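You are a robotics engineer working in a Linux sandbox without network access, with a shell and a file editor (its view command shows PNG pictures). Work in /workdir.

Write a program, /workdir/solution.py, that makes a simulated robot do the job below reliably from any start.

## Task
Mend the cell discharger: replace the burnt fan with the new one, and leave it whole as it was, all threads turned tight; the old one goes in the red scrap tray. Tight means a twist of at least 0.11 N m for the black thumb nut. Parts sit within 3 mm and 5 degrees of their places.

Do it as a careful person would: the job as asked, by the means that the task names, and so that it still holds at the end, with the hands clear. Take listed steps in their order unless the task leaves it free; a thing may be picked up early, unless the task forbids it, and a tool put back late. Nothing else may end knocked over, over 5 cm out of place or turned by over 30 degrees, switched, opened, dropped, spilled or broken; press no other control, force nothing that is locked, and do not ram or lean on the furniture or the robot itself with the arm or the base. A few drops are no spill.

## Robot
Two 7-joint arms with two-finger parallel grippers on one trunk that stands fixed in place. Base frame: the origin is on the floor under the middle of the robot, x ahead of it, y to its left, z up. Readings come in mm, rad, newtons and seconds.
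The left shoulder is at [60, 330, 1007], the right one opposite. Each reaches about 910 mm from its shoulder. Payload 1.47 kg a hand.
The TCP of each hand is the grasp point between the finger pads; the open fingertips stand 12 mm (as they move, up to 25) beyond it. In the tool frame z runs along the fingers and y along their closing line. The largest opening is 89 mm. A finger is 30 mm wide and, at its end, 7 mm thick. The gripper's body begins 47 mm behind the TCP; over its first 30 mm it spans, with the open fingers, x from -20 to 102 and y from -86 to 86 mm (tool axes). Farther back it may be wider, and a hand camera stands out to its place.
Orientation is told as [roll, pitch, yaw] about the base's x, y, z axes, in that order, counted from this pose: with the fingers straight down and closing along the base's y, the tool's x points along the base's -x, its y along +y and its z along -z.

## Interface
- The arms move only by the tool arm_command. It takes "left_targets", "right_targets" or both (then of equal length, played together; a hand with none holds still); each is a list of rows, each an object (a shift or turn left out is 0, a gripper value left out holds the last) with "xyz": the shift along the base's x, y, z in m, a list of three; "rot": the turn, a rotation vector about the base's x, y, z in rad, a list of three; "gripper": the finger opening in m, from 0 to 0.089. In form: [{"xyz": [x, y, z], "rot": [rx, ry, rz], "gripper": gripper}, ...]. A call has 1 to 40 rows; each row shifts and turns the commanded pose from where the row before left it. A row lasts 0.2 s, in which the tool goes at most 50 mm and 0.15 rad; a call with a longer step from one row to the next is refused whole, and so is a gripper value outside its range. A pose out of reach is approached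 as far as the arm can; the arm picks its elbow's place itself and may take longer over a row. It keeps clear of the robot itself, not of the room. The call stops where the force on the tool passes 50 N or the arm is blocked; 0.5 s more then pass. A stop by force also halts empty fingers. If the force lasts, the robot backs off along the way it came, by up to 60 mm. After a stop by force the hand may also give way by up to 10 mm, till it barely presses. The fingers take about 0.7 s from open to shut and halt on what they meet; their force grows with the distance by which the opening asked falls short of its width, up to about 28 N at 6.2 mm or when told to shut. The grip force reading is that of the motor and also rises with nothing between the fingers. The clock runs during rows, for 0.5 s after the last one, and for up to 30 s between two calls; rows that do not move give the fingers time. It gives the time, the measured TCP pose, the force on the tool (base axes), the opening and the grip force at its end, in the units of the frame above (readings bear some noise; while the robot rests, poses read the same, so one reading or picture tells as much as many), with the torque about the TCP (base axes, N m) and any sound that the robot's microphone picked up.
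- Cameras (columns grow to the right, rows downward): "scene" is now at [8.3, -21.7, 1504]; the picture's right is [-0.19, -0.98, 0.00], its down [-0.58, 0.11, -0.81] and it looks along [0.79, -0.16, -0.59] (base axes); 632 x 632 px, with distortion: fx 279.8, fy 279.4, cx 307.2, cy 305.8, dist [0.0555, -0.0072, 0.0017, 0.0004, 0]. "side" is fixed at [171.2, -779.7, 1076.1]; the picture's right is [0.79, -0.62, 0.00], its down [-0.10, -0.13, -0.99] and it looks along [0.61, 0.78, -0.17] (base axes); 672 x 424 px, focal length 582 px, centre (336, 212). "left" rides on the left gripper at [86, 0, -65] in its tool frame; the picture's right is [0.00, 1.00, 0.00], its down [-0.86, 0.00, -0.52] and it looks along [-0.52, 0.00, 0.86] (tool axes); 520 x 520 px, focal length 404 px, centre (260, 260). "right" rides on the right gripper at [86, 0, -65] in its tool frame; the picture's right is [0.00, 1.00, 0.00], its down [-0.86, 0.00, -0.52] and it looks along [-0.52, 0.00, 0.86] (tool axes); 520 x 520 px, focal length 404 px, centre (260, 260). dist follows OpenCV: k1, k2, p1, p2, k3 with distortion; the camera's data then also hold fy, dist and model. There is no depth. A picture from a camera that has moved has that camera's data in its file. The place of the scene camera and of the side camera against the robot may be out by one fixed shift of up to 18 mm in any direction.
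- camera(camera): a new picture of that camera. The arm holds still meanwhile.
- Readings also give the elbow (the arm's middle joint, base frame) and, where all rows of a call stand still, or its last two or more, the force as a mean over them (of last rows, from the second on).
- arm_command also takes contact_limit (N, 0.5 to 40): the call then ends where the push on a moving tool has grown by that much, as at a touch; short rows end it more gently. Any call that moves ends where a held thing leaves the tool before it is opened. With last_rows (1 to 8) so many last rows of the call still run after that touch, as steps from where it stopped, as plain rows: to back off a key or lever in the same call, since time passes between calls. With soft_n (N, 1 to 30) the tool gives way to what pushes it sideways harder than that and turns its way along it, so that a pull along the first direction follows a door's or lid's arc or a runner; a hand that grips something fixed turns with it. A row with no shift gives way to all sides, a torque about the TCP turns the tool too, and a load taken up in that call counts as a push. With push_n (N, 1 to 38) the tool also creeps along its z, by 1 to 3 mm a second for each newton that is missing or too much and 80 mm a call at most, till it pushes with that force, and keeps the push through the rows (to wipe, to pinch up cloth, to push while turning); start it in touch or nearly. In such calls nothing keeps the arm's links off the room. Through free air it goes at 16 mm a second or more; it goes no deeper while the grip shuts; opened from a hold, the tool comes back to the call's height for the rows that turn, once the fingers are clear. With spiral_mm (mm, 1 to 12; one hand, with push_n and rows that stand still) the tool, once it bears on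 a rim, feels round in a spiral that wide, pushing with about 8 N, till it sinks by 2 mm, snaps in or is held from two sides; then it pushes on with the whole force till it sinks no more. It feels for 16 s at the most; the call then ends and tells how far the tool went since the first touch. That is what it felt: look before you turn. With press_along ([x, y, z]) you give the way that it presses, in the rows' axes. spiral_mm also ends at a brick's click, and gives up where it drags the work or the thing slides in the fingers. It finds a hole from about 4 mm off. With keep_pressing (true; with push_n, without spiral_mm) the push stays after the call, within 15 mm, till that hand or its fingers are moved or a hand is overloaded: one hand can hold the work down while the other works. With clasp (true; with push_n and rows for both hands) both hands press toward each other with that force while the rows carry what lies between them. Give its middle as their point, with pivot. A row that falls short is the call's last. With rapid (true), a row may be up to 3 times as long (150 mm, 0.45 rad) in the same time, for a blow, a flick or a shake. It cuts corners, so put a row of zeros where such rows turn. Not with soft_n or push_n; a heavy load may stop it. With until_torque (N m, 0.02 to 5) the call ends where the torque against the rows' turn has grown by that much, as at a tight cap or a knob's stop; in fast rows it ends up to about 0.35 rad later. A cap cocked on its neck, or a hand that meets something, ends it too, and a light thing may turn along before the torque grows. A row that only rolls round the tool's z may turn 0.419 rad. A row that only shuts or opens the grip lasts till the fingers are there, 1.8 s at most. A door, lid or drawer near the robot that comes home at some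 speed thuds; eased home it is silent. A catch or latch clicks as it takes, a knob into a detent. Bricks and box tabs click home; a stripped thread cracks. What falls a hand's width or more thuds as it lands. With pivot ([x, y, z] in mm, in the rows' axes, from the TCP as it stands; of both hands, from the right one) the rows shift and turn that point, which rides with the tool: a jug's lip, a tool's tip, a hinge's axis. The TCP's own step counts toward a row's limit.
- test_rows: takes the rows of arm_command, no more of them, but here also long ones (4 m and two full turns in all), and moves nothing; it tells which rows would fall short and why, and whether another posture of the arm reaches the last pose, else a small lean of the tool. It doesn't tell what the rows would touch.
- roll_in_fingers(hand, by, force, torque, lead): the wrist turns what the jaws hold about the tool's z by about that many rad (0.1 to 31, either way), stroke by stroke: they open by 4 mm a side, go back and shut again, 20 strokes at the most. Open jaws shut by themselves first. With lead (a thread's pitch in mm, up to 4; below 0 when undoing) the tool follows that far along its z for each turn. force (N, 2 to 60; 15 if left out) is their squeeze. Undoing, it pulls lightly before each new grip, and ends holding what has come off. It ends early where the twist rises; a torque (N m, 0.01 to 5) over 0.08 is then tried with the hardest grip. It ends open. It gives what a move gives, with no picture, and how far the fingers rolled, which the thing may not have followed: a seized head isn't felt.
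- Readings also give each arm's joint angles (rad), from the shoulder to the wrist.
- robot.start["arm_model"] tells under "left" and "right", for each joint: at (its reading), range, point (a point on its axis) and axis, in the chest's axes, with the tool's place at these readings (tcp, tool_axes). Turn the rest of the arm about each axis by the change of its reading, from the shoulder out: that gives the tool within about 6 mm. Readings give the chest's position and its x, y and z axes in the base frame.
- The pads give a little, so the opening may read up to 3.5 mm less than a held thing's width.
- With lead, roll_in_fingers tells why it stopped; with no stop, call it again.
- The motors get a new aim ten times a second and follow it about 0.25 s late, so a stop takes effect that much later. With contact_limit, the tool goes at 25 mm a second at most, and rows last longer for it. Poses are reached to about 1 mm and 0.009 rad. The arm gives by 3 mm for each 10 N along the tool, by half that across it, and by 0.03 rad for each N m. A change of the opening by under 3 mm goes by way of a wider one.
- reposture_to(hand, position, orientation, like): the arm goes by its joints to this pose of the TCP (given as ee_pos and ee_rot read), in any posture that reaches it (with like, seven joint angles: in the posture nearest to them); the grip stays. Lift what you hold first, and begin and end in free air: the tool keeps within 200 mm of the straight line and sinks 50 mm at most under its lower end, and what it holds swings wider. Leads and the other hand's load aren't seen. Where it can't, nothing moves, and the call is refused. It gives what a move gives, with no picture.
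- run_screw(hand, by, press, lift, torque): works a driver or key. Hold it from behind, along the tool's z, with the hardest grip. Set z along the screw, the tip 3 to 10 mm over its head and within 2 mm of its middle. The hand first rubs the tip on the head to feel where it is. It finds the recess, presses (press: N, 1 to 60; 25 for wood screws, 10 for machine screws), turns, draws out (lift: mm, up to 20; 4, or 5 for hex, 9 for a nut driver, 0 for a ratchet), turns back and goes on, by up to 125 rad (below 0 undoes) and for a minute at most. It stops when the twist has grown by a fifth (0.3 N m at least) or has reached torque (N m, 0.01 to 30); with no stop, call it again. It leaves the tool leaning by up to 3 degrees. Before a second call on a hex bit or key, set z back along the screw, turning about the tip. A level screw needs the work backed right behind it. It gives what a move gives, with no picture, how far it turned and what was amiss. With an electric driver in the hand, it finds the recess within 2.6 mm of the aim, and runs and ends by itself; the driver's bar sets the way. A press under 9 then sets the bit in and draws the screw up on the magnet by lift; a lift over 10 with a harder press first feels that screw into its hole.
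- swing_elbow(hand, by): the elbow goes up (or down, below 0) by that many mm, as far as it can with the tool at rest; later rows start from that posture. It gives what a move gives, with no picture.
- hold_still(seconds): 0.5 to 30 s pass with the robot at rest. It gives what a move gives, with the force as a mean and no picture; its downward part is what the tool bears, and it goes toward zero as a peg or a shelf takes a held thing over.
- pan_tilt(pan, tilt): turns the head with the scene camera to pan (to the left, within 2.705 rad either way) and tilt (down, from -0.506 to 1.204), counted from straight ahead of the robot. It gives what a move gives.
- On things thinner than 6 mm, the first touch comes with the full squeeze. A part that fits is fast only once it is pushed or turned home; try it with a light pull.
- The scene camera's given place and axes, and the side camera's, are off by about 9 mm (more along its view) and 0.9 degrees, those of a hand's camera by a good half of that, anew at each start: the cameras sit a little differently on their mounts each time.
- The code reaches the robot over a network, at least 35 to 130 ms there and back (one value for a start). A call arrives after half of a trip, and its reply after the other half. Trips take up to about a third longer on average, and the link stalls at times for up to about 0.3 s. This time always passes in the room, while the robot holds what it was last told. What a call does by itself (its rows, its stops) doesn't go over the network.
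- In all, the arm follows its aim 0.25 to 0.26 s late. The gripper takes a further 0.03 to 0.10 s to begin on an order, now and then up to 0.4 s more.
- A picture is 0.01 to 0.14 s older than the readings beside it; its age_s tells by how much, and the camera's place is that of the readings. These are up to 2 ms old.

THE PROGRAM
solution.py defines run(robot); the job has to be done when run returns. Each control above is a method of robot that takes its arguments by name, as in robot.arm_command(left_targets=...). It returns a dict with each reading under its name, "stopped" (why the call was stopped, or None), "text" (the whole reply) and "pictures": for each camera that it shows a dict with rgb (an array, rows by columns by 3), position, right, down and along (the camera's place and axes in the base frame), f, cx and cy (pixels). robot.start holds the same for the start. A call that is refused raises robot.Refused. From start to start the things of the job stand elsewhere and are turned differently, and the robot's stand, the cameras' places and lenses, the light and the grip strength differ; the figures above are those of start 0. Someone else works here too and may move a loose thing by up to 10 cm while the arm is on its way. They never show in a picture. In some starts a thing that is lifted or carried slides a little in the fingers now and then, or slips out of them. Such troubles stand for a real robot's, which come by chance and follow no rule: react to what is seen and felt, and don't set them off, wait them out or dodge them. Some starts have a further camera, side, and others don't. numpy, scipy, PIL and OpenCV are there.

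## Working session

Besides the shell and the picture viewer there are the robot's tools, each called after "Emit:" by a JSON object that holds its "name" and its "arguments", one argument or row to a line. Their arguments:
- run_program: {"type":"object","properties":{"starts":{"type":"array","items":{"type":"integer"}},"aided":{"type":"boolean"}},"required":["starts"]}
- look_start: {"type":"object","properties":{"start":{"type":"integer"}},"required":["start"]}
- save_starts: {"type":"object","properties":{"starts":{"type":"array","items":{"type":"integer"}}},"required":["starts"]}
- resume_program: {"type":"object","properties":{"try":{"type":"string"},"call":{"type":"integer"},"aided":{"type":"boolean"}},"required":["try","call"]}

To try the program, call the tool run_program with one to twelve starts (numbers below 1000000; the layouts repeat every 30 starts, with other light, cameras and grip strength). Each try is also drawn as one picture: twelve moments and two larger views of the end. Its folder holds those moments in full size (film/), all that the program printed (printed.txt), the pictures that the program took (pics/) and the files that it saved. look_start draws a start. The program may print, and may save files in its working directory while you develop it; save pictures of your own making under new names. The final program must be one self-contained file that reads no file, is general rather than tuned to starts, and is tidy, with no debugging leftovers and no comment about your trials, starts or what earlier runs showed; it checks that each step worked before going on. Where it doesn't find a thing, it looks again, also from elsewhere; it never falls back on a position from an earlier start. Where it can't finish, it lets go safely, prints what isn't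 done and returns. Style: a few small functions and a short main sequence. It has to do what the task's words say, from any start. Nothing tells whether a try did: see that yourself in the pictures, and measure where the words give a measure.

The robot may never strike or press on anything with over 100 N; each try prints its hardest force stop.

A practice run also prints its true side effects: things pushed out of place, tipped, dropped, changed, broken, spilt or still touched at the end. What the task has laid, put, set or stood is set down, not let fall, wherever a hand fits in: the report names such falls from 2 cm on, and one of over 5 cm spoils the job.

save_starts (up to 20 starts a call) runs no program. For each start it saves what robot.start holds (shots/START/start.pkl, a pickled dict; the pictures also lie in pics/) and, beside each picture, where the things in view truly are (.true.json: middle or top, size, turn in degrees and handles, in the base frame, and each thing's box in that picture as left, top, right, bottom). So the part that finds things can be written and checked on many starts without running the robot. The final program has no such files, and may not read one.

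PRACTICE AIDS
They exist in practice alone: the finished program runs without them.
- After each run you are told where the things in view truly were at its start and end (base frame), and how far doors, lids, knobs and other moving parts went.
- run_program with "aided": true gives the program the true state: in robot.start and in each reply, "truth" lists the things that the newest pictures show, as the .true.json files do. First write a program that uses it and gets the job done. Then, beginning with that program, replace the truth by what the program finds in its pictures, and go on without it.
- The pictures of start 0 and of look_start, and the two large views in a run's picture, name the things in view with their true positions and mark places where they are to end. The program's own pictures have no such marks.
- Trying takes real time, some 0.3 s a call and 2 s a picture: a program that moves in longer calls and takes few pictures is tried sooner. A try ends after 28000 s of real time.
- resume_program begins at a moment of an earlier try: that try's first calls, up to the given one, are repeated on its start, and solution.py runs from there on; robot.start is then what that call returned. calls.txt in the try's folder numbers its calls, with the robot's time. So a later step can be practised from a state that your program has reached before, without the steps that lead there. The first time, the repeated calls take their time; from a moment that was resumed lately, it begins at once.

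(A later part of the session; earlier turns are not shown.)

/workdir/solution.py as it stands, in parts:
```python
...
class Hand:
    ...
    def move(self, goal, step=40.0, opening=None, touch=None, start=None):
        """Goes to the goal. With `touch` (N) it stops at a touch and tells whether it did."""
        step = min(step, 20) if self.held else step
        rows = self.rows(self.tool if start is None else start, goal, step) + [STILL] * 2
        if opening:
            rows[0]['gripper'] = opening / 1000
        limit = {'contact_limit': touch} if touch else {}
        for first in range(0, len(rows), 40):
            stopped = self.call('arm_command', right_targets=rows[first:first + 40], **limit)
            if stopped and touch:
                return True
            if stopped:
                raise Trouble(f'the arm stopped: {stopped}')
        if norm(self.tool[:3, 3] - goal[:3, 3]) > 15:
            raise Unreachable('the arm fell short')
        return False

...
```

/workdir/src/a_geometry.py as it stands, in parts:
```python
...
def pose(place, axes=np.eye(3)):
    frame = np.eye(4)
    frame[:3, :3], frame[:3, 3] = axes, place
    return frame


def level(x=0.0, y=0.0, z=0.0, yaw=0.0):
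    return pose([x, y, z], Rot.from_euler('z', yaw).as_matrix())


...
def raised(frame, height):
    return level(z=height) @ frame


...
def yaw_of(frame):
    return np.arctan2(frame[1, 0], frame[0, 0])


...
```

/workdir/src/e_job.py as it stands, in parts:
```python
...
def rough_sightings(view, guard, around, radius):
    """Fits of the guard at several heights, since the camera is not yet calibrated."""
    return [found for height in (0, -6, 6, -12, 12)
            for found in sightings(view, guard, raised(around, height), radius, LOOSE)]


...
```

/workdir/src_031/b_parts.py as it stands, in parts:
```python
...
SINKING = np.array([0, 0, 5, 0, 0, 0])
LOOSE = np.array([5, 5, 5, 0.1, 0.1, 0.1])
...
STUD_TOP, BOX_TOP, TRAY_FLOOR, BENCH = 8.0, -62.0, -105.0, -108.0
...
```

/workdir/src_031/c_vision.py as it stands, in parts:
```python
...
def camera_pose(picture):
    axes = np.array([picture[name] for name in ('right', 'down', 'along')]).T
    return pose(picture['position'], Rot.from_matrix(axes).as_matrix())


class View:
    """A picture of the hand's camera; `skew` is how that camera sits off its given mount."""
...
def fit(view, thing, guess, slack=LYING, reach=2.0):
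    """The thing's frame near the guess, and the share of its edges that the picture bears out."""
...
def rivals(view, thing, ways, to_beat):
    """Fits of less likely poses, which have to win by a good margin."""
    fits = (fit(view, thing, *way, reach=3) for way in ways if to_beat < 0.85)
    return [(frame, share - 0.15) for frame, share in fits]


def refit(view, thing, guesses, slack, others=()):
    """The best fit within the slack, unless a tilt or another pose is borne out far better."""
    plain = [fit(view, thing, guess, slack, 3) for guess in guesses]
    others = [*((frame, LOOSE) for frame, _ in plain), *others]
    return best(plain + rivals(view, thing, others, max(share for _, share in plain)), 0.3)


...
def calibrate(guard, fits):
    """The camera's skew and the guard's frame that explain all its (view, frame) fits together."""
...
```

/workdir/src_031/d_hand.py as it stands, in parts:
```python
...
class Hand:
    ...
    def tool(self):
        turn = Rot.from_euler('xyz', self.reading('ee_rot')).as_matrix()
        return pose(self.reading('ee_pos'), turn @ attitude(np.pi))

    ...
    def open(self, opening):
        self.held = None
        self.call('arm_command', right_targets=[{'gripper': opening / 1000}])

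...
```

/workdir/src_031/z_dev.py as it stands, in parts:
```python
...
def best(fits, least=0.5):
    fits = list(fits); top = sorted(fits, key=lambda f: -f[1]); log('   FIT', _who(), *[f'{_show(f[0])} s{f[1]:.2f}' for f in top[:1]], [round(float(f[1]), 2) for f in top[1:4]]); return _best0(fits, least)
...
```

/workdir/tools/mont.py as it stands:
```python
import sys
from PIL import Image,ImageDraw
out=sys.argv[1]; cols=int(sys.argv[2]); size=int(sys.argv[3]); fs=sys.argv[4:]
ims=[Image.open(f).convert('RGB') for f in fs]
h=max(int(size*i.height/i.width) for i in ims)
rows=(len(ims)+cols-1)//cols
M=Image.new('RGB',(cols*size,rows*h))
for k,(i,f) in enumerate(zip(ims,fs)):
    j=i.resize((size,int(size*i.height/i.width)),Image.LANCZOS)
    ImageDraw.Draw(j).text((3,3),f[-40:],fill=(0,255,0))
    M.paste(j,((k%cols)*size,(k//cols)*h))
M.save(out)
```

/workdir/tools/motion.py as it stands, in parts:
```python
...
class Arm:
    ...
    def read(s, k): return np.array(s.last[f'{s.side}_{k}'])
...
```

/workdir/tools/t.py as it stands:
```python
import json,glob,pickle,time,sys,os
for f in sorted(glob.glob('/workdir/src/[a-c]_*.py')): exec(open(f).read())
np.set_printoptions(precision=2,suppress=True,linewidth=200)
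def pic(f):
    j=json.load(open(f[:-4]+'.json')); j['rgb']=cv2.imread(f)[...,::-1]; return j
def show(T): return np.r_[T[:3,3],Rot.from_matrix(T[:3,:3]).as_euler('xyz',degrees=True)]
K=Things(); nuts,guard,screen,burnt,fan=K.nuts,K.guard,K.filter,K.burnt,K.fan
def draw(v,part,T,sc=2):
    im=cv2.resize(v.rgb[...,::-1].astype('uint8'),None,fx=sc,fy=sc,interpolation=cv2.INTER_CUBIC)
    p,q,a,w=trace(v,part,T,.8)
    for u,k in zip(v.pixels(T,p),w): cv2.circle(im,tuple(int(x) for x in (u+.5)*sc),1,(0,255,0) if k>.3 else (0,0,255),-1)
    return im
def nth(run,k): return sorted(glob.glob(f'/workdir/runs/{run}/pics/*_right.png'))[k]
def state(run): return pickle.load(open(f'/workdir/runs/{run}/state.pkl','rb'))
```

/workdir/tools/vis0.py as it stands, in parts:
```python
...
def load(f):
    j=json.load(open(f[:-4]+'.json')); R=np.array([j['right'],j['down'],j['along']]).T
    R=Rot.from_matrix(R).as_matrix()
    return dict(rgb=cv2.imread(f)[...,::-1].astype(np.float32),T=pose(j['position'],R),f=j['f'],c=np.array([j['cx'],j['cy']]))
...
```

Emit:
{"name": "run_program", "arguments": {
  "starts": [422,423,425,428,431,432,433,435,439,441,444,447]
}}

```text
start 422: the program ran to its end; ended at 1342 s after 392 calls; force stops 0; side effects: none; picture: runs/031_start422/film.png
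truly, at the start (base frame, mm): cell discharger middle [654.0, -237.0, 798.0], turned -78.0 degrees; new fan middle [781.0, -230.0, 750.0], turned -105.0 degrees; dust filter middle [659.0, -262.0, 836.0], turned -78.0 degrees; fan guard middle [659.0, -262.0, 844.0], turned -78.0 degrees; black thumb nut middle [636.0, -246.0, 855.0], turned -78.0 degrees; black thumb nut middle [683.0, -277.0, 855.0], turned -78.0 degrees; burnt fan middle [659.0, -262.0, 822.0], turned -78.0 degrees; scrap top [673.0, 1.0, 744.0], turned -96.0 degrees; red scrap tray middle [673.0, 1.0, 754.0], turned -96.0 degrees
truly, at the end (base frame, mm): cell discharger middle [654.0, -240.0, 798.0], turned -80.0 degrees; new fan middle [658.0, -264.0, 822.0], turned -80.0 degrees; dust filter middle [658.0, -265.0, 836.0], turned -80.0 degrees; fan guard middle [659.0, -264.0, 844.0], turned -80.0 degrees; black thumb nut middle [635.0, -248.0, 855.0], turned -161.0 degrees; black thumb nut middle [681.0, -281.0, 855.0], turned -144.0 degrees; burnt fan middle [675.0, 2.0, 754.0], turned -62.0 degrees; scrap top [673.0, 1.0, 744.0], turned -96.0 degrees; red scrap tray middle [673.0, 1.0, 754.0], turned -96.0 degrees; discharger leaflet middle [949.0, -367.0, 873.0], turned -90.0 degrees

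start 423: the program ran to its end; ended at 1279 s after 387 calls; force stops 0; side effects: none; picture: runs/031_start423/film.png
truly, at the start (base frame, mm): cell discharger middle [691.0, -112.0, 798.0], turned -94.0 degrees; new fan middle [575.0, -117.0, 750.0], turned 26.0 degrees; dust filter middle [689.0, -136.0, 836.0], turned -94.0 degrees; fan guard middle [689.0, -136.0, 844.0], turned -94.0 degrees; black thumb nut middle [670.0, -115.0, 855.0], turned -94.0 degrees; black thumb nut middle [707.0, -158.0, 855.0], turned -94.0 degrees; burnt fan middle [689.0, -136.0, 822.0], turned -94.0 degrees; scrap top [685.0, 101.0, 744.0], turned -84.0 degrees
truly, at the end (base frame, mm): cell discharger middle [688.0, -114.0, 798.0], turned -94.0 degrees; new fan middle [686.0, -138.0, 822.0], turned -94.0 degrees; dust filter middle [686.0, -139.0, 836.0], turned -94.0 degrees; fan guard middle [686.0, -139.0, 844.0], turned -94.0 degrees; black thumb nut middle [668.0, -117.0, 855.0], turned 40.0 degrees; black thumb nut middle [705.0, -160.0, 855.0], turned -48.0 degrees; burnt fan middle [688.0, 103.0, 754.0], turned -55.0 degrees; scrap top [685.0, 101.0, 744.0], turned -84.0 degrees; discharger leaflet middle [901.0, -319.0, 873.0], turned -90.0 degrees

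start 425: the program ran to its end; ended at 1244 s after 332 calls; force stops 0; side effects: none; picture: runs/031_start425/film.png
truly, at the start (base frame, mm): cell discharger middle [703.0, -254.0, 798.0], turned -76.0 degrees; new fan middle [730.0, -414.0, 750.0], turned 20.0 degrees; dust filter middle [709.0, -278.0, 836.0], turned -76.0 degrees; fan guard middle [709.0, -278.0, 844.0], turned -76.0 degrees; black thumb nut middle [685.0, -264.0, 855.0], turned -76.0 degrees; black thumb nut middle [733.0, -293.0, 855.0], turned -76.0 degrees; burnt fan middle [709.0, -278.0, 822.0], turned -76.0 degrees; scrap top [707.0, -32.0, 744.0], turned -65.0 degrees; red scrap tray middle [707.0, -32.0, 754.0], turned -65.0 degrees; yellow banana plug middle [254.0, -713.0, 746.0], turned -90.0 degrees
truly, at the end (base frame, mm): cell discharger middle [704.0, -255.0, 798.0], turned -76.0 degrees; new fan middle [710.0, -279.0, 822.0], turned -76.0 degrees; dust filter middle [710.0, -279.0, 836.0], turned -76.0 degrees; fan guard middle [710.0, -280.0, 844.0], turned -76.0 degrees; black thumb nut middle [686.0, -265.0, 855.0], turned -119.0 degrees; black thumb nut middle [734.0, -294.0, 855.0], turned -112.0 degrees; burnt fan middle [710.0, -31.0, 754.0], turned -65.0 degrees; scrap top [707.0, -32.0, 744.0], turned -65.0 degrees; red scrap tray middle [707.0, -32.0, 754.0], turned -65.0 degrees

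start 428: the program ran to its end; ended at 1304 s after 401 calls; force stops 0; side effects: none; picture: runs/031_start428/film.png
truly, at the start (base frame, mm): cell discharger middle [694.0, -87.0, 798.0], turned -106.0 degrees; new fan middle [566.0, -83.0, 750.0], turned 122.0 degrees; dust filter middle [687.0, -111.0, 836.0], turned -106.0 degrees; fan guard middle [687.0, -111.0, 844.0], turned -106.0 degrees; black thumb nut middle [674.0, -86.0, 855.0], turned -106.0 degrees; black thumb nut middle [701.0, -136.0, 855.0], turned -106.0 degrees; burnt fan middle [687.0, -111.0, 822.0], turned -106.0 degrees; scrap top [659.0, 105.0, 744.0], turned -72.0 degrees
truly, at the end (base frame, mm): cell discharger middle [691.0, -89.0, 798.0], turned -105.0 degrees; new fan middle [685.0, -114.0, 822.0], turned -104.0 degrees; dust filter middle [685.0, -114.0, 836.0], turned -105.0 degrees; fan guard middle [684.0, -114.0, 844.0], turned -105.0 degrees; black thumb nut middle [670.0, -89.0, 855.0], turned 43.0 degrees; black thumb nut middle [699.0, -138.0, 855.0], turned -33.0 degrees; burnt fan middle [661.0, 106.0, 754.0], turned -54.0 degrees; scrap top [659.0, 105.0, 744.0], turned -72.0 degrees; discharger leaflet middle [899.0, -317.0, 873.0], turned -90.0 degrees; red scrap tray middle [659.0, 105.0, 754.0], turned -72.0 degrees

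start 431: the program ran to its end; ended at 1281 s after 367 calls; force stops 0; side effects: none; picture: runs/031_start431/film.png
truly, at the start (base frame, mm): cell discharger middle [656.0, -98.0, 798.0], turned -91.0 degrees; new fan middle [611.0, -266.0, 750.0], turned 140.0 degrees; dust filter middle [655.0, -123.0, 836.0], turned -91.0 degrees; fan guard middle [655.0, -123.0, 844.0], turned -91.0 degrees; black thumb nut middle [636.0, -102.0, 855.0], turned -91.0 degrees; black thumb nut middle [675.0, -143.0, 855.0], turned -91.0 degrees; burnt fan middle [655.0, -123.0, 822.0], turned -91.0 degrees; scrap top [636.0, 127.0, 744.0], turned -85.0 degrees; red scrap tray middle [636.0, 127.0, 754.0], turned -85.0 degrees
truly, at the end (base frame, mm): cell discharger middle [654.0, -101.0, 798.0], turned -91.0 degrees; new fan middle [654.0, -126.0, 822.0], turned -91.0 degrees; dust filter middle [654.0, -126.0, 836.0], turned -91.0 degrees; fan guard middle [654.0, -127.0, 844.0], turned -91.0 degrees; black thumb nut middle [634.0, -106.0, 855.0], turned 72.0 degrees; black thumb nut middle [673.0, -147.0, 855.0], turned 30.0 degrees; burnt fan middle [636.0, 128.0, 754.0], turned -51.0 degrees; scrap top [636.0, 127.0, 744.0], turned -85.0 degrees; discharger leaflet middle [899.0, -317.0, 873.0], turned -90.0 degrees
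take_off: the fan guard left the fingers

start 432: the program ran to its end; ended at 1276 s after 382 calls; force stops 0; side effects: none; picture: runs/031_start432/film.png
truly, at the start (base frame, mm): cell discharger middle [712.0, -94.0, 798.0], turned -104.0 degrees; new fan middle [694.0, -298.0, 750.0], turned -95.0 degrees; dust filter middle [706.0, -118.0, 836.0], turned -104.0 degrees; fan guard middle [706.0, -118.0, 844.0], turned -104.0 degrees; black thumb nut middle [691.0, -94.0, 855.0], turned -104.0 degrees; black thumb nut middle [720.0, -142.0, 855.0], turned -104.0 degrees; burnt fan middle [706.0, -118.0, 822.0], turned -104.0 degrees; scrap top [758.0, 85.0, 744.0], turned -95.0 degrees
truly, at the end (base frame, mm): cell discharger middle [709.0, -97.0, 798.0], turned -105.0 degrees; new fan middle [702.0, -121.0, 822.0], turned -105.0 degrees; dust filter middle [702.0, -121.0, 836.0], turned -104.0 degrees; fan guard middle [702.0, -121.0, 844.0], turned -104.0 degrees; black thumb nut middle [688.0, -97.0, 855.0], turned 39.0 degrees; black thumb nut middle [716.0, -146.0, 855.0], turned 25.0 degrees; burnt fan middle [759.0, 86.0, 754.0], turned -59.0 degrees; scrap top [758.0, 85.0, 744.0], turned -95.0 degrees
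put_on: the dust filter is not as it was seen

start 433: the program ran to its end; ended at 1232 s after 344 calls; force stops 0; side effects: none; picture: runs/031_start433/film.png
truly, at the start (base frame, mm): cell discharger middle [621.0, -113.0, 798.0], turned -68.0 degrees; new fan middle [631.0, -306.0, 750.0], turned 174.0 degrees; dust filter middle [630.0, -137.0, 836.0], turned -68.0 degrees; fan guard middle [630.0, -137.0, 844.0], turned -68.0 degrees; black thumb nut middle [604.0, -126.0, 855.0], turned -68.0 degrees; black thumb nut middle [656.0, -148.0, 855.0], turned -68.0 degrees; burnt fan middle [630.0, -137.0, 822.0], turned -68.0 degrees; scrap top [654.0, 99.0, 744.0], turned -97.0 degrees; red scrap tray middle [654.0, 99.0, 754.0], turned -97.0 degrees
truly, at the end (base frame, mm): cell discharger middle [621.0, -115.0, 798.0], turned -68.0 degrees; new fan middle [631.0, -138.0, 822.0], turned -68.0 degrees; dust filter middle [630.0, -138.0, 836.0], turned -68.0 degrees; fan guard middle [631.0, -138.0, 844.0], turned -68.0 degrees; black thumb nut middle [605.0, -127.0, 855.0], turned -99.0 degrees; black thumb nut middle [657.0, -149.0, 855.0], turned -108.0 degrees; burnt fan middle [657.0, 100.0, 754.0], turned -54.0 degrees; scrap top [654.0, 99.0, 744.0], turned -97.0 degrees; discharger leaflet middle [899.0, -317.0, 873.0], turned -90.0 degrees; red scrap tray middle [654.0, 99.0, 754.0], turned -97.0 degrees

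start 435: the program ran to its end; ended at 1324 s after 377 calls; force stops 0; side effects: none; picture: runs/031_start435/film.png
truly, at the start (base frame, mm): cell discharger middle [708.0, -147.0, 798.0], turned -100.0 degrees; new fan middle [677.0, -352.0, 750.0], turned 129.0 degrees; dust filter middle [704.0, -172.0, 836.0], turned -100.0 degrees; fan guard middle [704.0, -172.0, 844.0], turned -100.0 degrees; black thumb nut middle [688.0, -149.0, 855.0], turned -100.0 degrees; black thumb nut middle [720.0, -195.0, 855.0], turned -100.0 degrees; burnt fan middle [704.0, -172.0, 822.0], turned -100.0 degrees; scrap top [687.0, 30.0, 744.0], turned -82.0 degrees; red scrap tray middle [687.0, 30.0, 754.0], turned -82.0 degrees
truly, at the end (base frame, mm): cell discharger middle [707.0, -148.0, 798.0], turned -100.0 degrees; new fan middle [703.0, -173.0, 822.0], turned -100.0 degrees; dust filter middle [703.0, -173.0, 836.0], turned -100.0 degrees; fan guard middle [703.0, -173.0, 844.0], turned -100.0 degrees; black thumb nut middle [686.0, -149.0, 855.0], turned 84.0 degrees; black thumb nut middle [719.0, -196.0, 855.0], turned -28.0 degrees; burnt fan middle [689.0, 30.0, 754.0], turned -60.0 degrees; scrap top [687.0, 30.0, 744.0], turned -82.0 degrees; red scrap tray middle [687.0, 30.0, 754.0], turned -82.0 degrees; discharger leaflet middle [949.0, -367.0, 873.0], turned -90.0 degrees
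screw_on: the thumb nut is not as it was seen

start 439: the program ran to its end; ended at 1320 s after 371 calls; force stops 0; side effects: none; picture: runs/031_start439/film.png
truly, at the start (base frame, mm): cell discharger middle [648.0, -128.0, 798.0], turned -85.0 degrees; new fan middle [684.0, -365.0, 750.0], turned 69.0 degrees; dust filter middle [650.0, -153.0, 836.0], turned -85.0 degrees; fan guard middle [650.0, -153.0, 844.0], turned -85.0 degrees; black thumb nut middle [629.0, -135.0, 855.0], turned -85.0 degrees; black thumb nut middle [672.0, -171.0, 855.0], turned -85.0 degrees; burnt fan middle [650.0, -153.0, 822.0], turned -85.0 degrees; scrap top [670.0, 35.0, 744.0], turned -93.0 degrees; red scrap tray middle [670.0, 35.0, 754.0], turned -93.0 degrees
truly, at the end (base frame, mm): cell discharger middle [644.0, -134.0, 798.0], turned -86.0 degrees; new fan middle [646.0, -159.0, 822.0], turned -86.0 degrees; dust filter middle [646.0, -159.0, 836.0], turned -86.0 degrees; fan guard middle [645.0, -159.0, 844.0], turned -86.0 degrees; black thumb nut middle [624.0, -141.0, 855.0], turned 30.0 degrees; black thumb nut middle [667.0, -177.0, 855.0], turned -116.0 degrees; burnt fan middle [673.0, 35.0, 754.0], turned -59.0 degrees; scrap top [670.0, 35.0, 744.0], turned -93.0 degrees; discharger leaflet middle [899.0, -367.0, 873.0], turned -90.0 degrees; red scrap tray middle [670.0, 35.0, 754.0], turned -93.0 degrees; new carbon filter middle [881.0, -86.0, 745.0], turned 20.0 degrees

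start 441: the program ran to its end; ended at 1249 s after 347 calls; force stops 0; side effects: none; picture: runs/031_start441/film.png
truly, at the start (base frame, mm): cell discharger middle [682.0, -91.0, 798.0], turned -108.0 degrees; new fan middle [718.0, -275.0, 750.0], turned 13.0 degrees; dust filter middle [675.0, -114.0, 836.0], turned -108.0 degrees; fan guard middle [675.0, -114.0, 844.0], turned -108.0 degrees; black thumb nut middle [662.0, -89.0, 855.0], turned -108.0 degrees; black thumb nut middle [688.0, -140.0, 855.0], turned -108.0 degrees; burnt fan middle [675.0, -114.0, 822.0], turned -108.0 degrees; scrap top [677.0, 112.0, 744.0], turned -110.0 degrees; red scrap tray middle [677.0, 112.0, 754.0], turned -110.0 degrees
truly, at the end (base frame, mm): cell discharger middle [679.0, -94.0, 798.0], turned -109.0 degrees; new fan middle [672.0, -117.0, 822.0], turned -109.0 degrees; dust filter middle [672.0, -117.0, 836.0], turned -109.0 degrees; fan guard middle [672.0, -118.0, 844.0], turned -110.0 degrees; black thumb nut middle [659.0, -92.0, 855.0], turned -24.0 degrees; black thumb nut middle [684.0, -143.0, 855.0], turned 41.0 degrees; burnt fan middle [678.0, 114.0, 754.0], turned -54.0 degrees; scrap top [677.0, 112.0, 744.0], turned -110.0 degrees; discharger leaflet middle [894.0, -322.0, 873.0], turned -89.0 degrees

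start 444: the program ran to its end; ended at 1318 s after 394 calls; force stops 0; side effects: none; picture: runs/031_start444/film.png
truly, at the start (base frame, mm): cell discharger middle [722.0, -121.0, 798.0], turned -95.0 degrees; new fan middle [764.0, -264.0, 750.0], turned 43.0 degrees; dust filter middle [719.0, -146.0, 836.0], turned -95.0 degrees; fan guard middle [719.0, -146.0, 844.0], turned -95.0 degrees; black thumb nut middle [701.0, -124.0, 855.0], turned -95.0 degrees; black thumb nut middle [737.0, -168.0, 855.0], turned -95.0 degrees; burnt fan middle [719.0, -146.0, 822.0], turned -95.0 degrees; scrap top [724.0, 125.0, 744.0], turned -82.0 degrees
truly, at the end (base frame, mm): cell discharger middle [718.0, -123.0, 798.0], turned -95.0 degrees; new fan middle [716.0, -148.0, 822.0], turned -95.0 degrees; dust filter middle [715.0, -148.0, 836.0], turned -95.0 degrees; fan guard middle [715.0, -148.0, 844.0], turned -95.0 degrees; black thumb nut middle [697.0, -126.0, 855.0], turned -6.0 degrees; black thumb nut middle [733.0, -170.0, 855.0], turned -169.0 degrees; burnt fan middle [726.0, 126.0, 754.0], turned -55.0 degrees; scrap top [724.0, 125.0, 744.0], turned -82.0 degrees; discharger leaflet middle [949.0, -317.0, 873.0], turned -90.0 degrees
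take_off: the thumb nut left the fingers

start 447: the program ran to its end; ended at 1077 s after 324 calls; force stops 0; side effects: none; picture: runs/031_start447/film.png
truly, at the start (base frame, mm): cell discharger middle [686.0, -109.0, 798.0], turned -72.0 degrees; new fan middle [551.0, -173.0, 750.0], turned -60.0 degrees; dust filter middle [694.0, -133.0, 836.0], turned -72.0 degrees; fan guard middle [694.0, -133.0, 844.0], turned -72.0 degrees; black thumb nut middle [669.0, -120.0, 855.0], turned -72.0 degrees; black thumb nut middle [719.0, -145.0, 855.0], turned -72.0 degrees; burnt fan middle [694.0, -133.0, 822.0], turned -72.0 degrees; scrap top [690.0, 142.0, 744.0], turned -101.0 degrees; red scrap tray middle [690.0, 142.0, 754.0], turned -101.0 degrees
truly, at the end (base frame, mm): cell discharger middle [601.0, -264.0, 798.0], turned -34.0 degrees; new fan middle [622.0, -277.0, 822.0], turned -34.0 degrees; dust filter middle [622.0, -277.0, 836.0], turned -34.0 degrees; fan guard middle [622.0, -277.0, 844.0], turned -34.0 degrees; black thumb nut middle [809.0, 251.0, 749.0], turned 64.0 degrees; black thumb nut middle [650.0, -272.0, 859.0], turned -63.0 degrees; burnt fan middle [693.0, 143.0, 754.0], turned -53.0 degrees; scrap top [690.0, 143.0, 744.0], turned -101.0 degrees; discharger leaflet middle [899.0, -267.0, 873.0], turned -90.0 degrees
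screw_on: the thumb nut does not go onto the studs
screw_on: something is in the way of the hand
screw_on: something is in the way of the hand
screw_on: something is in the way of the hand
screw_on: the thumb nut left the fingers
screw_on: the hand cannot get at the thumb nut
screw_on: the hand cannot get at the thumb nut
screw_on: the hand cannot get at the thumb nut
screw_on: the hand cannot get at the thumb nut
screw_on: the hand cannot get at the thumb nut
Not done: screw_on thumb nut
Not done: screw_on thumb nut
```

```bash
cd /workdir; cmp solution.py final_031.py && grep -n "DEV\|log(" solution.py; ls runs/031_start447; cat runs/031_start447/printed.txt; awk '$1>=235' runs/031_start447/calls.txt | tr '\n' ';' | sed 's/arm_command/A/g; s/camera/C/g'; echo; ls runs/031_start447/pics | tail -40 | tr '\n' ' '; ls runs/031_start447/film
```

```text
385:        red, green, blue = np.log(cv2.blur(flat, (3, 3)) + 4).transpose(2, 0, 1)
calls.txt
film
film.png
pics
printed.txt
solution.py
screw_on: the thumb nut does not go onto the studs
screw_on: something is in the way of the hand
screw_on: something is in the way of the hand
screw_on: something is in the way of the hand
screw_on: the thumb nut left the fingers
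screw_on: the hand cannot get at the thumb nut
screw_on: the hand cannot get at the thumb nut
screw_on: the hand cannot get at the thumb nut
screw_on: the hand cannot get at the thumb nut
screw_on: the hand cannot get at the thumb nut
Not done: screw_on thumb nut
Not done: screw_on thumb nut
235 753.8 s A;236 755.3 s A;237 755.3 s C;238 757.0 s A;239 757.1 s C;240 760.9 s A;241 760.9 s C;242 762.4 s A;243 764.1 s A;244 765.3 s A;245 766.8 s A;246 766.9 s C;247 769.1 s A;248 769.2 s C;249 793.0 s A;250 798.3 s A;251 798.4 s C;252 798.5 s C;253 799.8 s A;254 799.9 s C;255 802.4 s A;256 802.5 s C;257 803.6 s A;258 803.7 s C;259 804.8 s A;260 804.8 s C;261 806.7 s A;262 809.0 s A;263 811.4 s A;264 812.9 s A;265 813.0 s C;266 814.7 s A;267 814.8 s C;268 815.9 s A;269 816.0 s C;270 817.1 s A;271 817.2 s C;272 818.3 s A;273 818.4 s C;274 819.5 s A;275 819.6 s C;276 820.7 s A;277 822.5 s A;278 822.6 s C;279 833.2 s A;280 833.2 s C;281 836.0 s A;282 839.5 s A;283 841.1 s reposture_to;284 844.0 s A;285 845.7 s A;286 848.6 s A;287 849.4 s reposture_to;288 852.3 s A;289 853.8 s A;290 856.7 s A;291 857.5 s reposture_to;292 860.1 s A;293 861.4 s A;294 863.5 s A;295 865.3 s A;296 866.1 s reposture_to;297 868.0 s A;298 868.2 s C;299 882.1 s A;300 882.1 s C;301 914.4 s A;302 914.5 s C;303 925.4 s A;304 925.5 s C;305 956.5 s A;306 956.6 s C;307 965.4 s A;308 967.0 s reposture_to;309 970.3 s A;310 970.4 s C;311 999.0 s A;312 999.8 s reposture_to;313 1003.1 s A;314 1003.2 s C;315 1024.4 s A;316 1025.1 s reposture_to;317 1028.5 s A;318 1028.5 s C;319 1051.2 s A;320 1051.9 s reposture_to;321 1055.3 s A;322 1055.3 s C;323 1076.5 s A;324 1077.2 s reposture_to;
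281_right.json 281_right.png 283_right.json 283_right.png 285_right.json 285_right.png 291_right.json 291_right.png 293_right.json 293_right.png 295_right.json 295_right.png 297_right.json 297_right.png 299_right.json 299_right.png 301_right.json 301_right.png 304_right.json 304_right.png 306_right.json 306_right.png 325_right.json 325_right.png 327_right.json 327_right.png 330_right.json 330_right.png 332_right.json 332_right.png 334_right.json 334_right.png 339_right.json 339_right.png 343_right.json 343_right.png 348_right.json 348_right.png 352_right.json 352_right.png 00_0s.png
01_21s.png
02_44s.png
03_73s.png
04_254s.png
05_353s.png
06_494s.png
07_585s.png
08_691s.png
09_767s.png
10_914s.png
11_1077s.png
```

View /workdir/runs/031_start447/film.png

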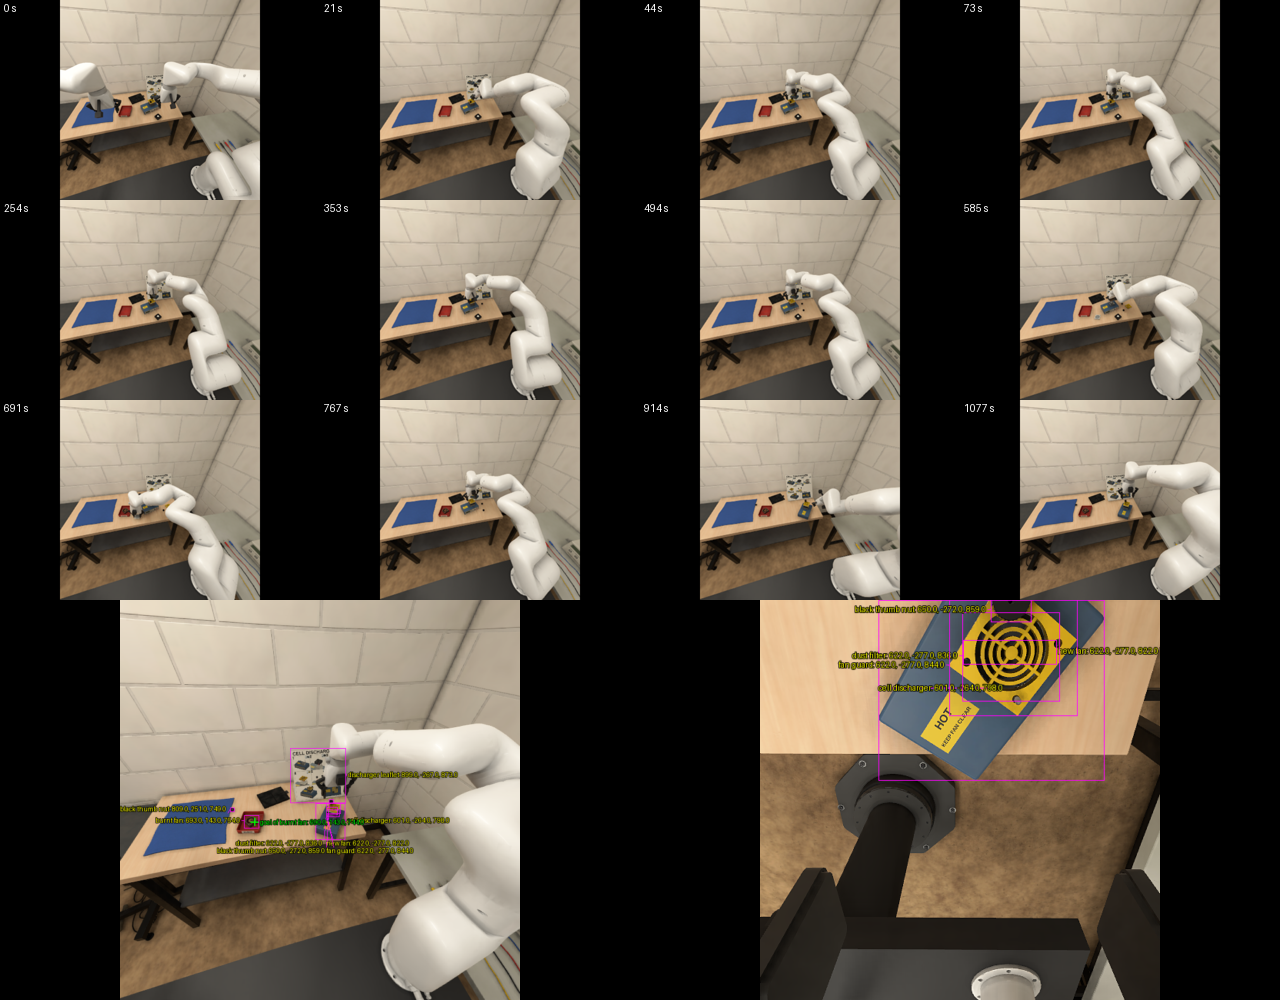

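```bash
cd /workdir && P=runs/031_start447/pics; python tools/mont.py v/a.png 3 520 $P/291_right.png $P/301_right.png $P/304_right.png $P/306_right.png $P/325_right.png $P/327_right.png; for k in 291 293 299 301 304 306 325; do python - <<EOF
exec(open('tools/t.py').read())
M=pose([86.3, 0, -64.8], Rot.from_euler('zy', [np.pi / 2, -0.5433]).as_matrix())
print($k, show(camera_pose(json.load(open('$P/${k}_right.json')))@inv(M)))
EOF
done
```

```text
291 [ 692.17 -134.53  886.05  179.76    0.03   18.62]
293 [ 718.09 -146.54  886.13  179.75    0.02   18.63]
299 [ 719.65 -146.71  887.26  179.76    0.04   18.61]
301 [ 719.64 -146.82  886.18  179.77    0.05   18.62]
304 [ 719.31 -145.86  882.15  179.75    0.1    18.63]
306 [ 722.48 -145.2   879.61 -179.76    0.66   18.94]
325 [ 475.98 -275.61  918.14  179.9   -31.24    7.57]
```

View /workdir/v/a.png

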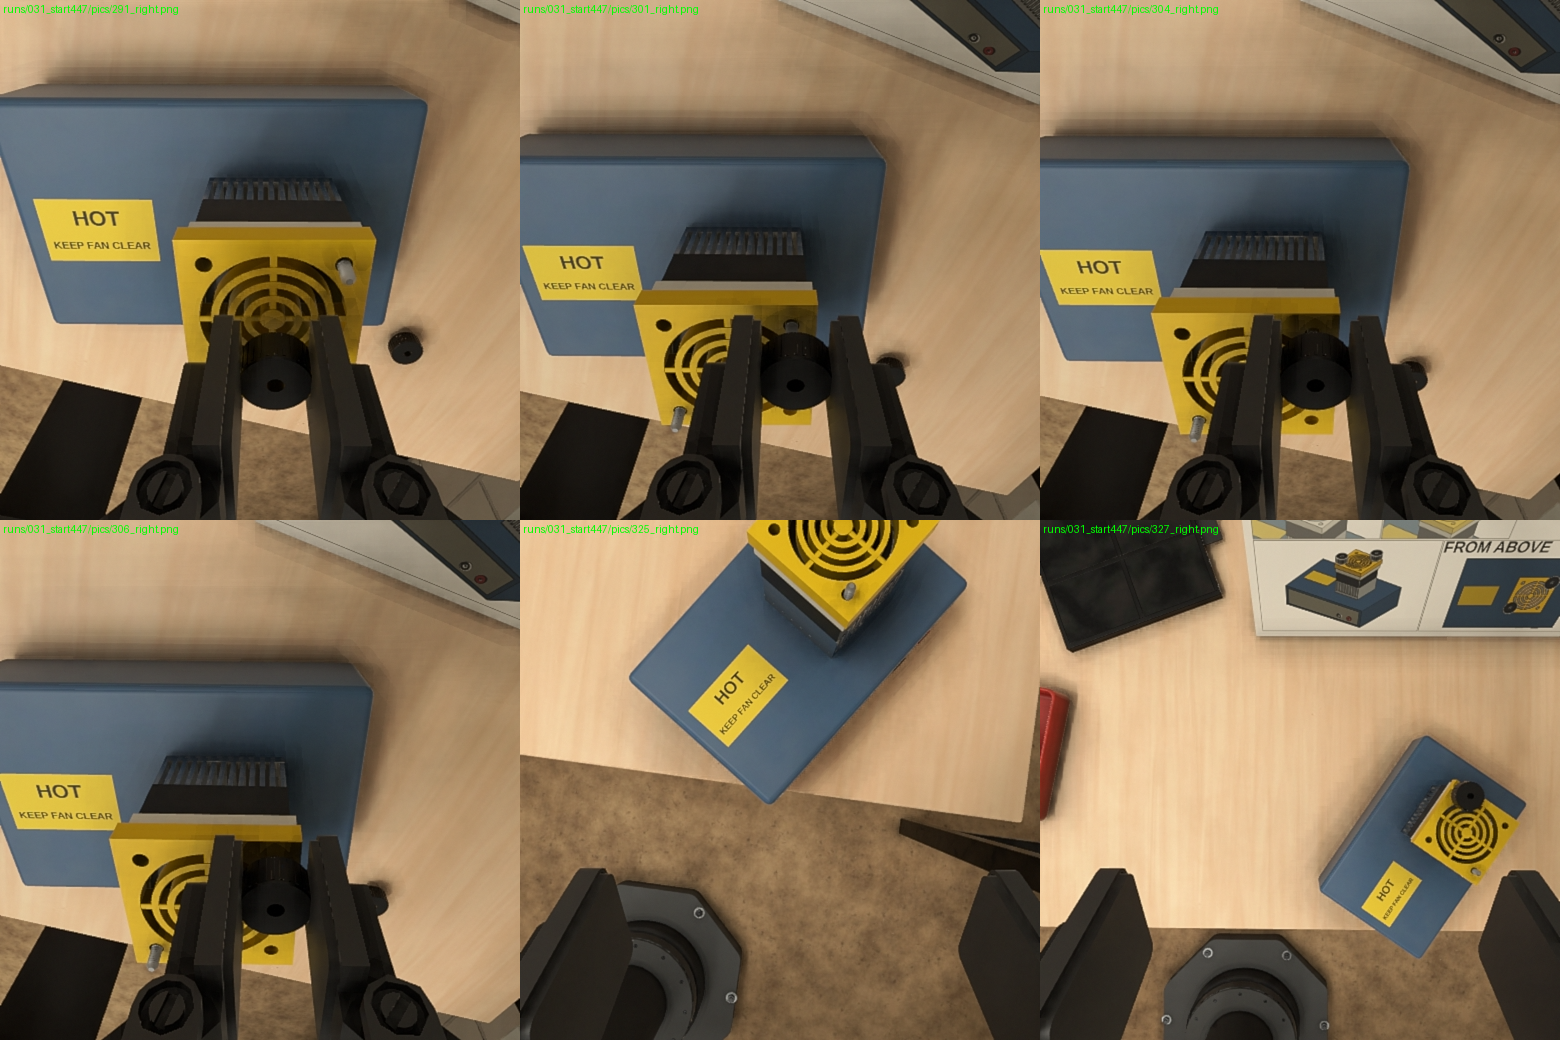

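```bash
cd /workdir && cat > /tmp/r.py <<'EOF'
exec(open('tools/t.py').read()); exec(open('src/d_hand.py').read()); exec(open('src/e_job.py').read())
run='031_start447'; M=pose([86.3, 0, -64.8], Rot.from_euler('zy', [np.pi / 2, -0.5433]).as_matrix())
V=[View(pic(nth(run,k)),M,np.eye(4)) for k in range(1,10)]
fr=best((f for v in V[:3] for f in rough_sightings(v,guard,level(*v.camera[:2,3],848),200)),.45); dev=level(*fr[:2,3],848,yaw_of(fr))
fits=[(v,best(rough_sightings(v,guard,dev,30),.45)) for v in V[3:]+V[:3]]
skew,dev=calibrate(guard,[p for p in fits if p[1] is not None]); print(show(skew),show(dev)); pickle.dump(dict(skew=skew,device=dev),open(f'runs/{run}/state.pkl','wb'))
P=lambda k:View(pic(f'runs/{run}/pics/{k}_right.png'),M,skew)
nut=nuts[0]; v=P(285); f,s=fit(v,nut,level(*v.tool[:2,3],dev[2,3]+BENCH+14,yaw_of(v.tool)),reach=4); hold=inv(v.tool)@f; print('hold',show(hold),s)
ims=[]
for k in (291,301,304,306):
    v=P(k); e=v.tool@hold
    plain=[fit(v,nut,raised(e,z),SINKING,3) for z in (0,-4,-8)]
    for f,s in plain+rivals(v,nut,[(f,LOOSE) for f,_ in plain],max(s for _,s in plain)): print(k,show(f),'%.2f'%s, show(inv(e)@f))
    f=refit(v,nut,[raised(e,z) for z in (0,-4,-8)],SINKING)
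    if f is not None and norm(f-e)>.5: hold=inv(v.tool)@f; print('  SLID')
    ims.append(draw(v,nut,e if f is None else f,4)[1200:1750,850:1350])
cv2.imwrite('v/a.png',np.clip(np.hstack(ims).astype(float)*1.8,0,255).astype('uint8'))
EOF
python /tmp/r.py
cat > solution.py <<'EOF'
def run(robot):
    print({k: v for k, v in robot.start.items() if k.startswith('right_')})
    for dz in (3, 3, 4, 5, -15):
        r = robot.arm_command(right_targets=[{'xyz': [0, 0, dz / 3000]}] * 3 + [{'xyz': [0, 0, 0]}] * 2)
        print(dz, {k: v for k, v in r.items() if k.startswith('right') and ('force' in k or 'pos' in k or 'opening' in k)})
        r = robot.hold_still(seconds=1)
        print('   still', {k: v for k, v in r.items() if 'right' in k and 'force' in k})
    print(r['text'])
EOF
```

```text
[-3.37  2.03  5.9   0.54 -0.45 -0.32] [ 693.34 -132.92  848.35    0.      0.     18.42]
hold [  -0.7     0.11   13.42 -179.76    0.04    0.  ] 0.7205882352941176
291 [ 691.55 -134.91  872.62   -0.     -0.01   18.62] 0.74 [-0.    0.   -0.01 -0.    0.    0.  ]
291 [ 691.55 -134.91  872.62   -0.     -0.01   18.62] 0.74 [-0.    0.   -0.01 -0.    0.    0.  ]
291 [ 691.55 -134.91  861.92   -0.     -0.01   18.62] 0.18 [ -0.     0.   -10.71  -0.     0.     0.  ]
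291 [ 691.39 -134.86  872.28   -0.88    1.56   18.61] 0.63 [-0.14  0.09 -0.35 -0.88  1.57 -0.01]
291 [ 691.39 -134.86  872.28   -0.88    1.56   18.61] 0.63 [-0.14  0.09 -0.35 -0.88  1.57 -0.01]
291 [ 691.49 -135.02  859.     -3.55    0.36   18.61] 0.06 [ -0.1   -0.08 -13.63  -3.55   0.37  -0.01]
301 [ 719.02 -147.2   872.8     0.      0.01   18.62] 0.68 [-0.    0.    0.04  0.    0.    0.  ]
301 [ 719.02 -147.2   867.8     0.      0.01   18.62] 0.19 [ 0.   -0.   -4.96  0.    0.    0.  ]
301 [ 719.02 -147.2   866.45    0.      0.01   18.62] 0.21 [ 0.   -0.   -6.32  0.    0.    0.  ]
301 [ 719.41 -146.84  873.15   -1.63    0.27   18.61] 0.60 [ 0.48  0.22  0.38 -1.63  0.26 -0.  ]
301 [ 718.55 -147.77  865.88   -0.05   -0.35   18.62] 0.13 [-0.63 -0.39 -6.88 -0.05 -0.36  0.  ]
301 [ 718.09 -147.66  865.85   -1.29   -2.47   18.65] 0.13 [-1.03 -0.14 -6.91 -1.29 -2.48  0.03]
304 [ 718.68 -146.25  868.78   -0.01    0.05   18.63] 0.62 [-0.   -0.    0.05 -0.    0.   -0.  ]
304 [ 718.68 -146.25  864.43   -0.01    0.05   18.63] 0.13 [ 0.   0.  -4.3 -0.   0.  -0. ]
304 [ 718.68 -146.25  860.01   -0.01    0.05   18.63] 0.18 [ 0.01  0.   -8.72 -0.    0.   -0.  ]
304 [ 718.38 -146.38  868.19   -0.59    2.15   18.61] 0.59 [-0.33 -0.03 -0.54 -0.58  2.1  -0.01]
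304 [ 718.21 -146.6   868.05    0.28    1.89   18.63] 0.60 [-0.56 -0.19 -0.68  0.29  1.84  0.01]
304 [ 718.67 -146.69  859.79    0.39   -0.24   18.62] 0.04 [-0.14 -0.41 -8.94  0.41 -0.3  -0.  ]
306 [ 721.69 -145.53  867.78    0.47    0.62   18.94] 0.50 [-0.02  0.01  1.59 -0.    0.   -0.  ]
306 [ 721.69 -145.53  861.22    0.47    0.62   18.94] 0.18 [ 0.05 -0.04 -4.98 -0.    0.   -0.  ]
306 [ 721.69 -145.53  861.21    0.47    0.62   18.94] 0.16 [ 0.05 -0.04 -4.98 -0.    0.   -0.  ]
306 [ 720.2  -146.31  866.13    1.26    2.93   18.97] 0.36 [-1.66 -0.26 -0.08  0.78  2.31  0.01]
306 [ 720.56 -145.4   860.08   -0.91    3.43   18.89] 0.09 [-0.96  0.43 -6.13 -1.38  2.81 -0.07]
306 [ 720.56 -145.4   860.08   -0.91    3.43   18.89] 0.09 [-0.96  0.43 -6.13 -1.38  2.81 -0.07]
  SLID
```

View /workdir/v/a.png

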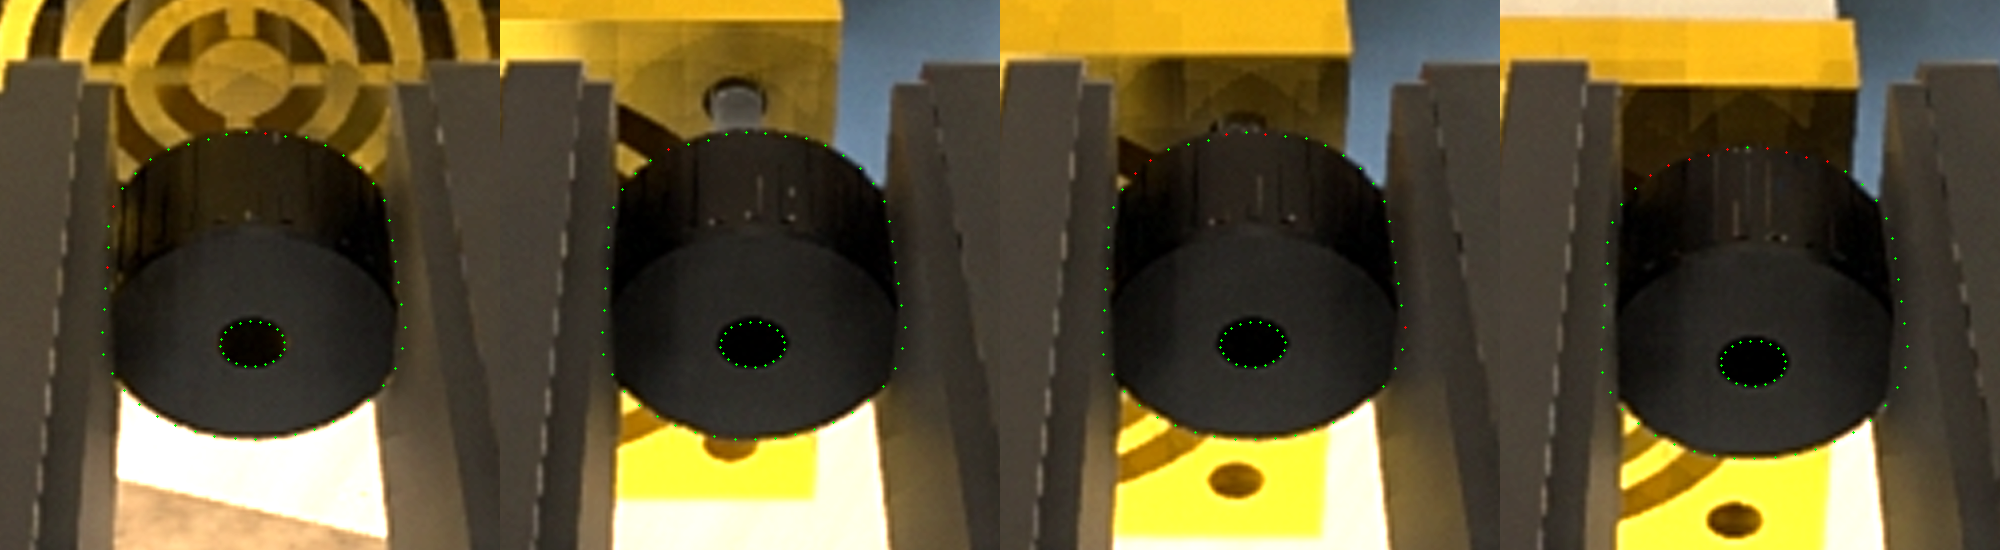

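Emit:
{"name": "resume_program", "arguments": {
  "try": "031_start447",
  "call": 280
}}

```text
start 447: the program ran to its end; ended at 844 s after 10 calls; force stops 0; side effects: dc nut1 is still touched; picture: runs/032_start447/film.png
truly, at the start (base frame, mm): cell discharger middle [686.0, -109.0, 798.0], turned -72.0 degrees; new fan middle [551.0, -173.0, 750.0], turned -60.0 degrees; dust filter middle [694.0, -133.0, 836.0], turned -72.0 degrees; fan guard middle [694.0, -133.0, 844.0], turned -72.0 degrees; black thumb nut middle [669.0, -120.0, 855.0], turned -72.0 degrees; black thumb nut middle [719.0, -145.0, 855.0], turned -72.0 degrees; burnt fan middle [694.0, -133.0, 822.0], turned -72.0 degrees; scrap top [690.0, 142.0, 744.0], turned -101.0 degrees; red scrap tray middle [690.0, 142.0, 754.0], turned -101.0 degrees
truly, at the end (base frame, mm): cell discharger middle [692.0, -117.0, 801.0], turned -73.0 degrees; new fan middle [699.0, -141.0, 825.0], turned -73.0 degrees; dust filter middle [699.0, -141.0, 839.0], turned -73.0 degrees; fan guard middle [670.0, -311.0, 744.0], turned -72.0 degrees; black thumb nut middle [623.0, -252.0, 747.0], turned -73.0 degrees; black thumb nut middle [723.0, -153.0, 863.0], turned -49.0 degrees; burnt fan middle [692.0, 143.0, 754.0], turned -53.0 degrees; scrap top [690.0, 143.0, 744.0], turned -101.0 degrees; discharger leaflet middle [899.0, -267.0, 873.0], turned -90.0 degrees; new carbon filter middle [881.0, 14.0, 745.0], turned 20.0 degrees; red scrap tray middle [690.0, 143.0, 754.0], turned -101.0 degrees
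ce': [-2.9, -1.7, 1.2], 'right_ft_torque': [-0.01, 0.05, -0.02], 'right_opening': 18.3, 'right_finger_force': 27.8, 'right_joint angles': [0.269, 0.876, -0.003, 0.998, 0.01, 1.269, -0.065], 'right_elbow': [307.2, -260.5, 1155.6]}
3 {'right_ee_pos': [719.7, -147.5, 879.2], 'right_ft_force': [-2.6, 0.1, -5.7], 'right_mean force': [-2.17, 0.05, -4.87], 'right_opening': 18.3, 'right_finger_force': 28.3}
   still {'right_ft_force': [-3.2, -0.5, -6.3], 'right_mean force': [-2.83, 0.12, -5.96], 'right_finger_force': 27.6}
3 {'right_ee_pos': [720.6, -147.7, 880.0], 'right_ft_force': [-1.1, 0.5, -10.7], 'right_mean force': [-1.04, 1.29, -10.87], 'right_opening': 18.3, 'right_finger_force': 27.8}
   still {'right_ft_force': [-1.4, 1.0, -10.4], 'right_mean force': [-0.97, 1.02, -10.93], 'right_finger_force': 27.6}
4 {'right_ee_pos': [720.4, -148.0, 884.2], 'right_ft_force': [-0.6, 0.5, -12.5], 'right_mean force': [-0.66, 0.4, -11.91], 'right_opening': 19.1, 'right_finger_force': 27.9}
   still {'right_ft_force': [-0.4, 0.8, -10.5], 'right_mean force': [-0.6, 0.57, -11.31], 'right_finger_force': 27.8}
5 {'right_ee_pos': [720.8, -147.9, 889.2], 'right_ft_force': [0.2, 0.2, -12.5], 'right_mean force': [-0.55, 0.46, -12.22], 'right_opening': 19.1, 'right_finger_force': 28.1}
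   still {'right_ft_force': [-1.0, 0.4, -11.8], 'right_mean force': [-0.46, 0.32, -11.88], 'right_finger_force': 27.9}
-15 {'right_ee_pos': [725.1, -152.5, 883.5], 'right_ft_force': [4.1, -5.7, -0.6], 'right_mean force': [5.04, -4.54, -1.4], 'right_opening': 18.4, 'right_finger_force': 28.1}
   still {'right_ft_force': [5.2, -4.8, -1.8], 'right_mean force': [5.19, -4.8, -1.76], 'right_finger_force': 28.4}
time_s: 844.3
left_ee_pos: [330.7, 400.5, 1089.8]
left_ee_rot: [0.0, 0.0, 0.0]
left_ft_force: [0.9, -0.5, 1.2]
left_mean force: [0.0, -0.15, 0.1]
left_ft_torque: [-0.01, 0.02, 0.01]
left_opening: 89.1
left_finger_force: 0.1
left_joint angles: [0.653, -0.853, -0.541, 2.246, -0.4, 1.663, -2.904]
left_elbow: [-76.2, 466.6, 1235.0]
right_ee_pos: [725.0, -152.6, 883.3]
right_ee_rot: [0.0, 0.012, -2.819]
right_ft_force: [5.2, -4.8, -1.8]
right_mean force: [5.19, -4.8, -1.76]
right_ft_torque: [-0.06, 0.01, 0.04]
right_opening: 18.4
right_finger_force: 28.4
right_joint angles: [0.265, 0.876, -0.007, 0.988, 0.007, 1.264, -0.066]
right_elbow: [309.5, -262.4, 1153.9]
chest position: [0.3, -0.0, 1007.0]
chest axes: [[1.0, 0.0, -0.0002], [0.0, 1.0, 0.0001], [0.0002, -0.0001, 1.0]]
head pan, tilt: [-0.23, 0.719]
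```

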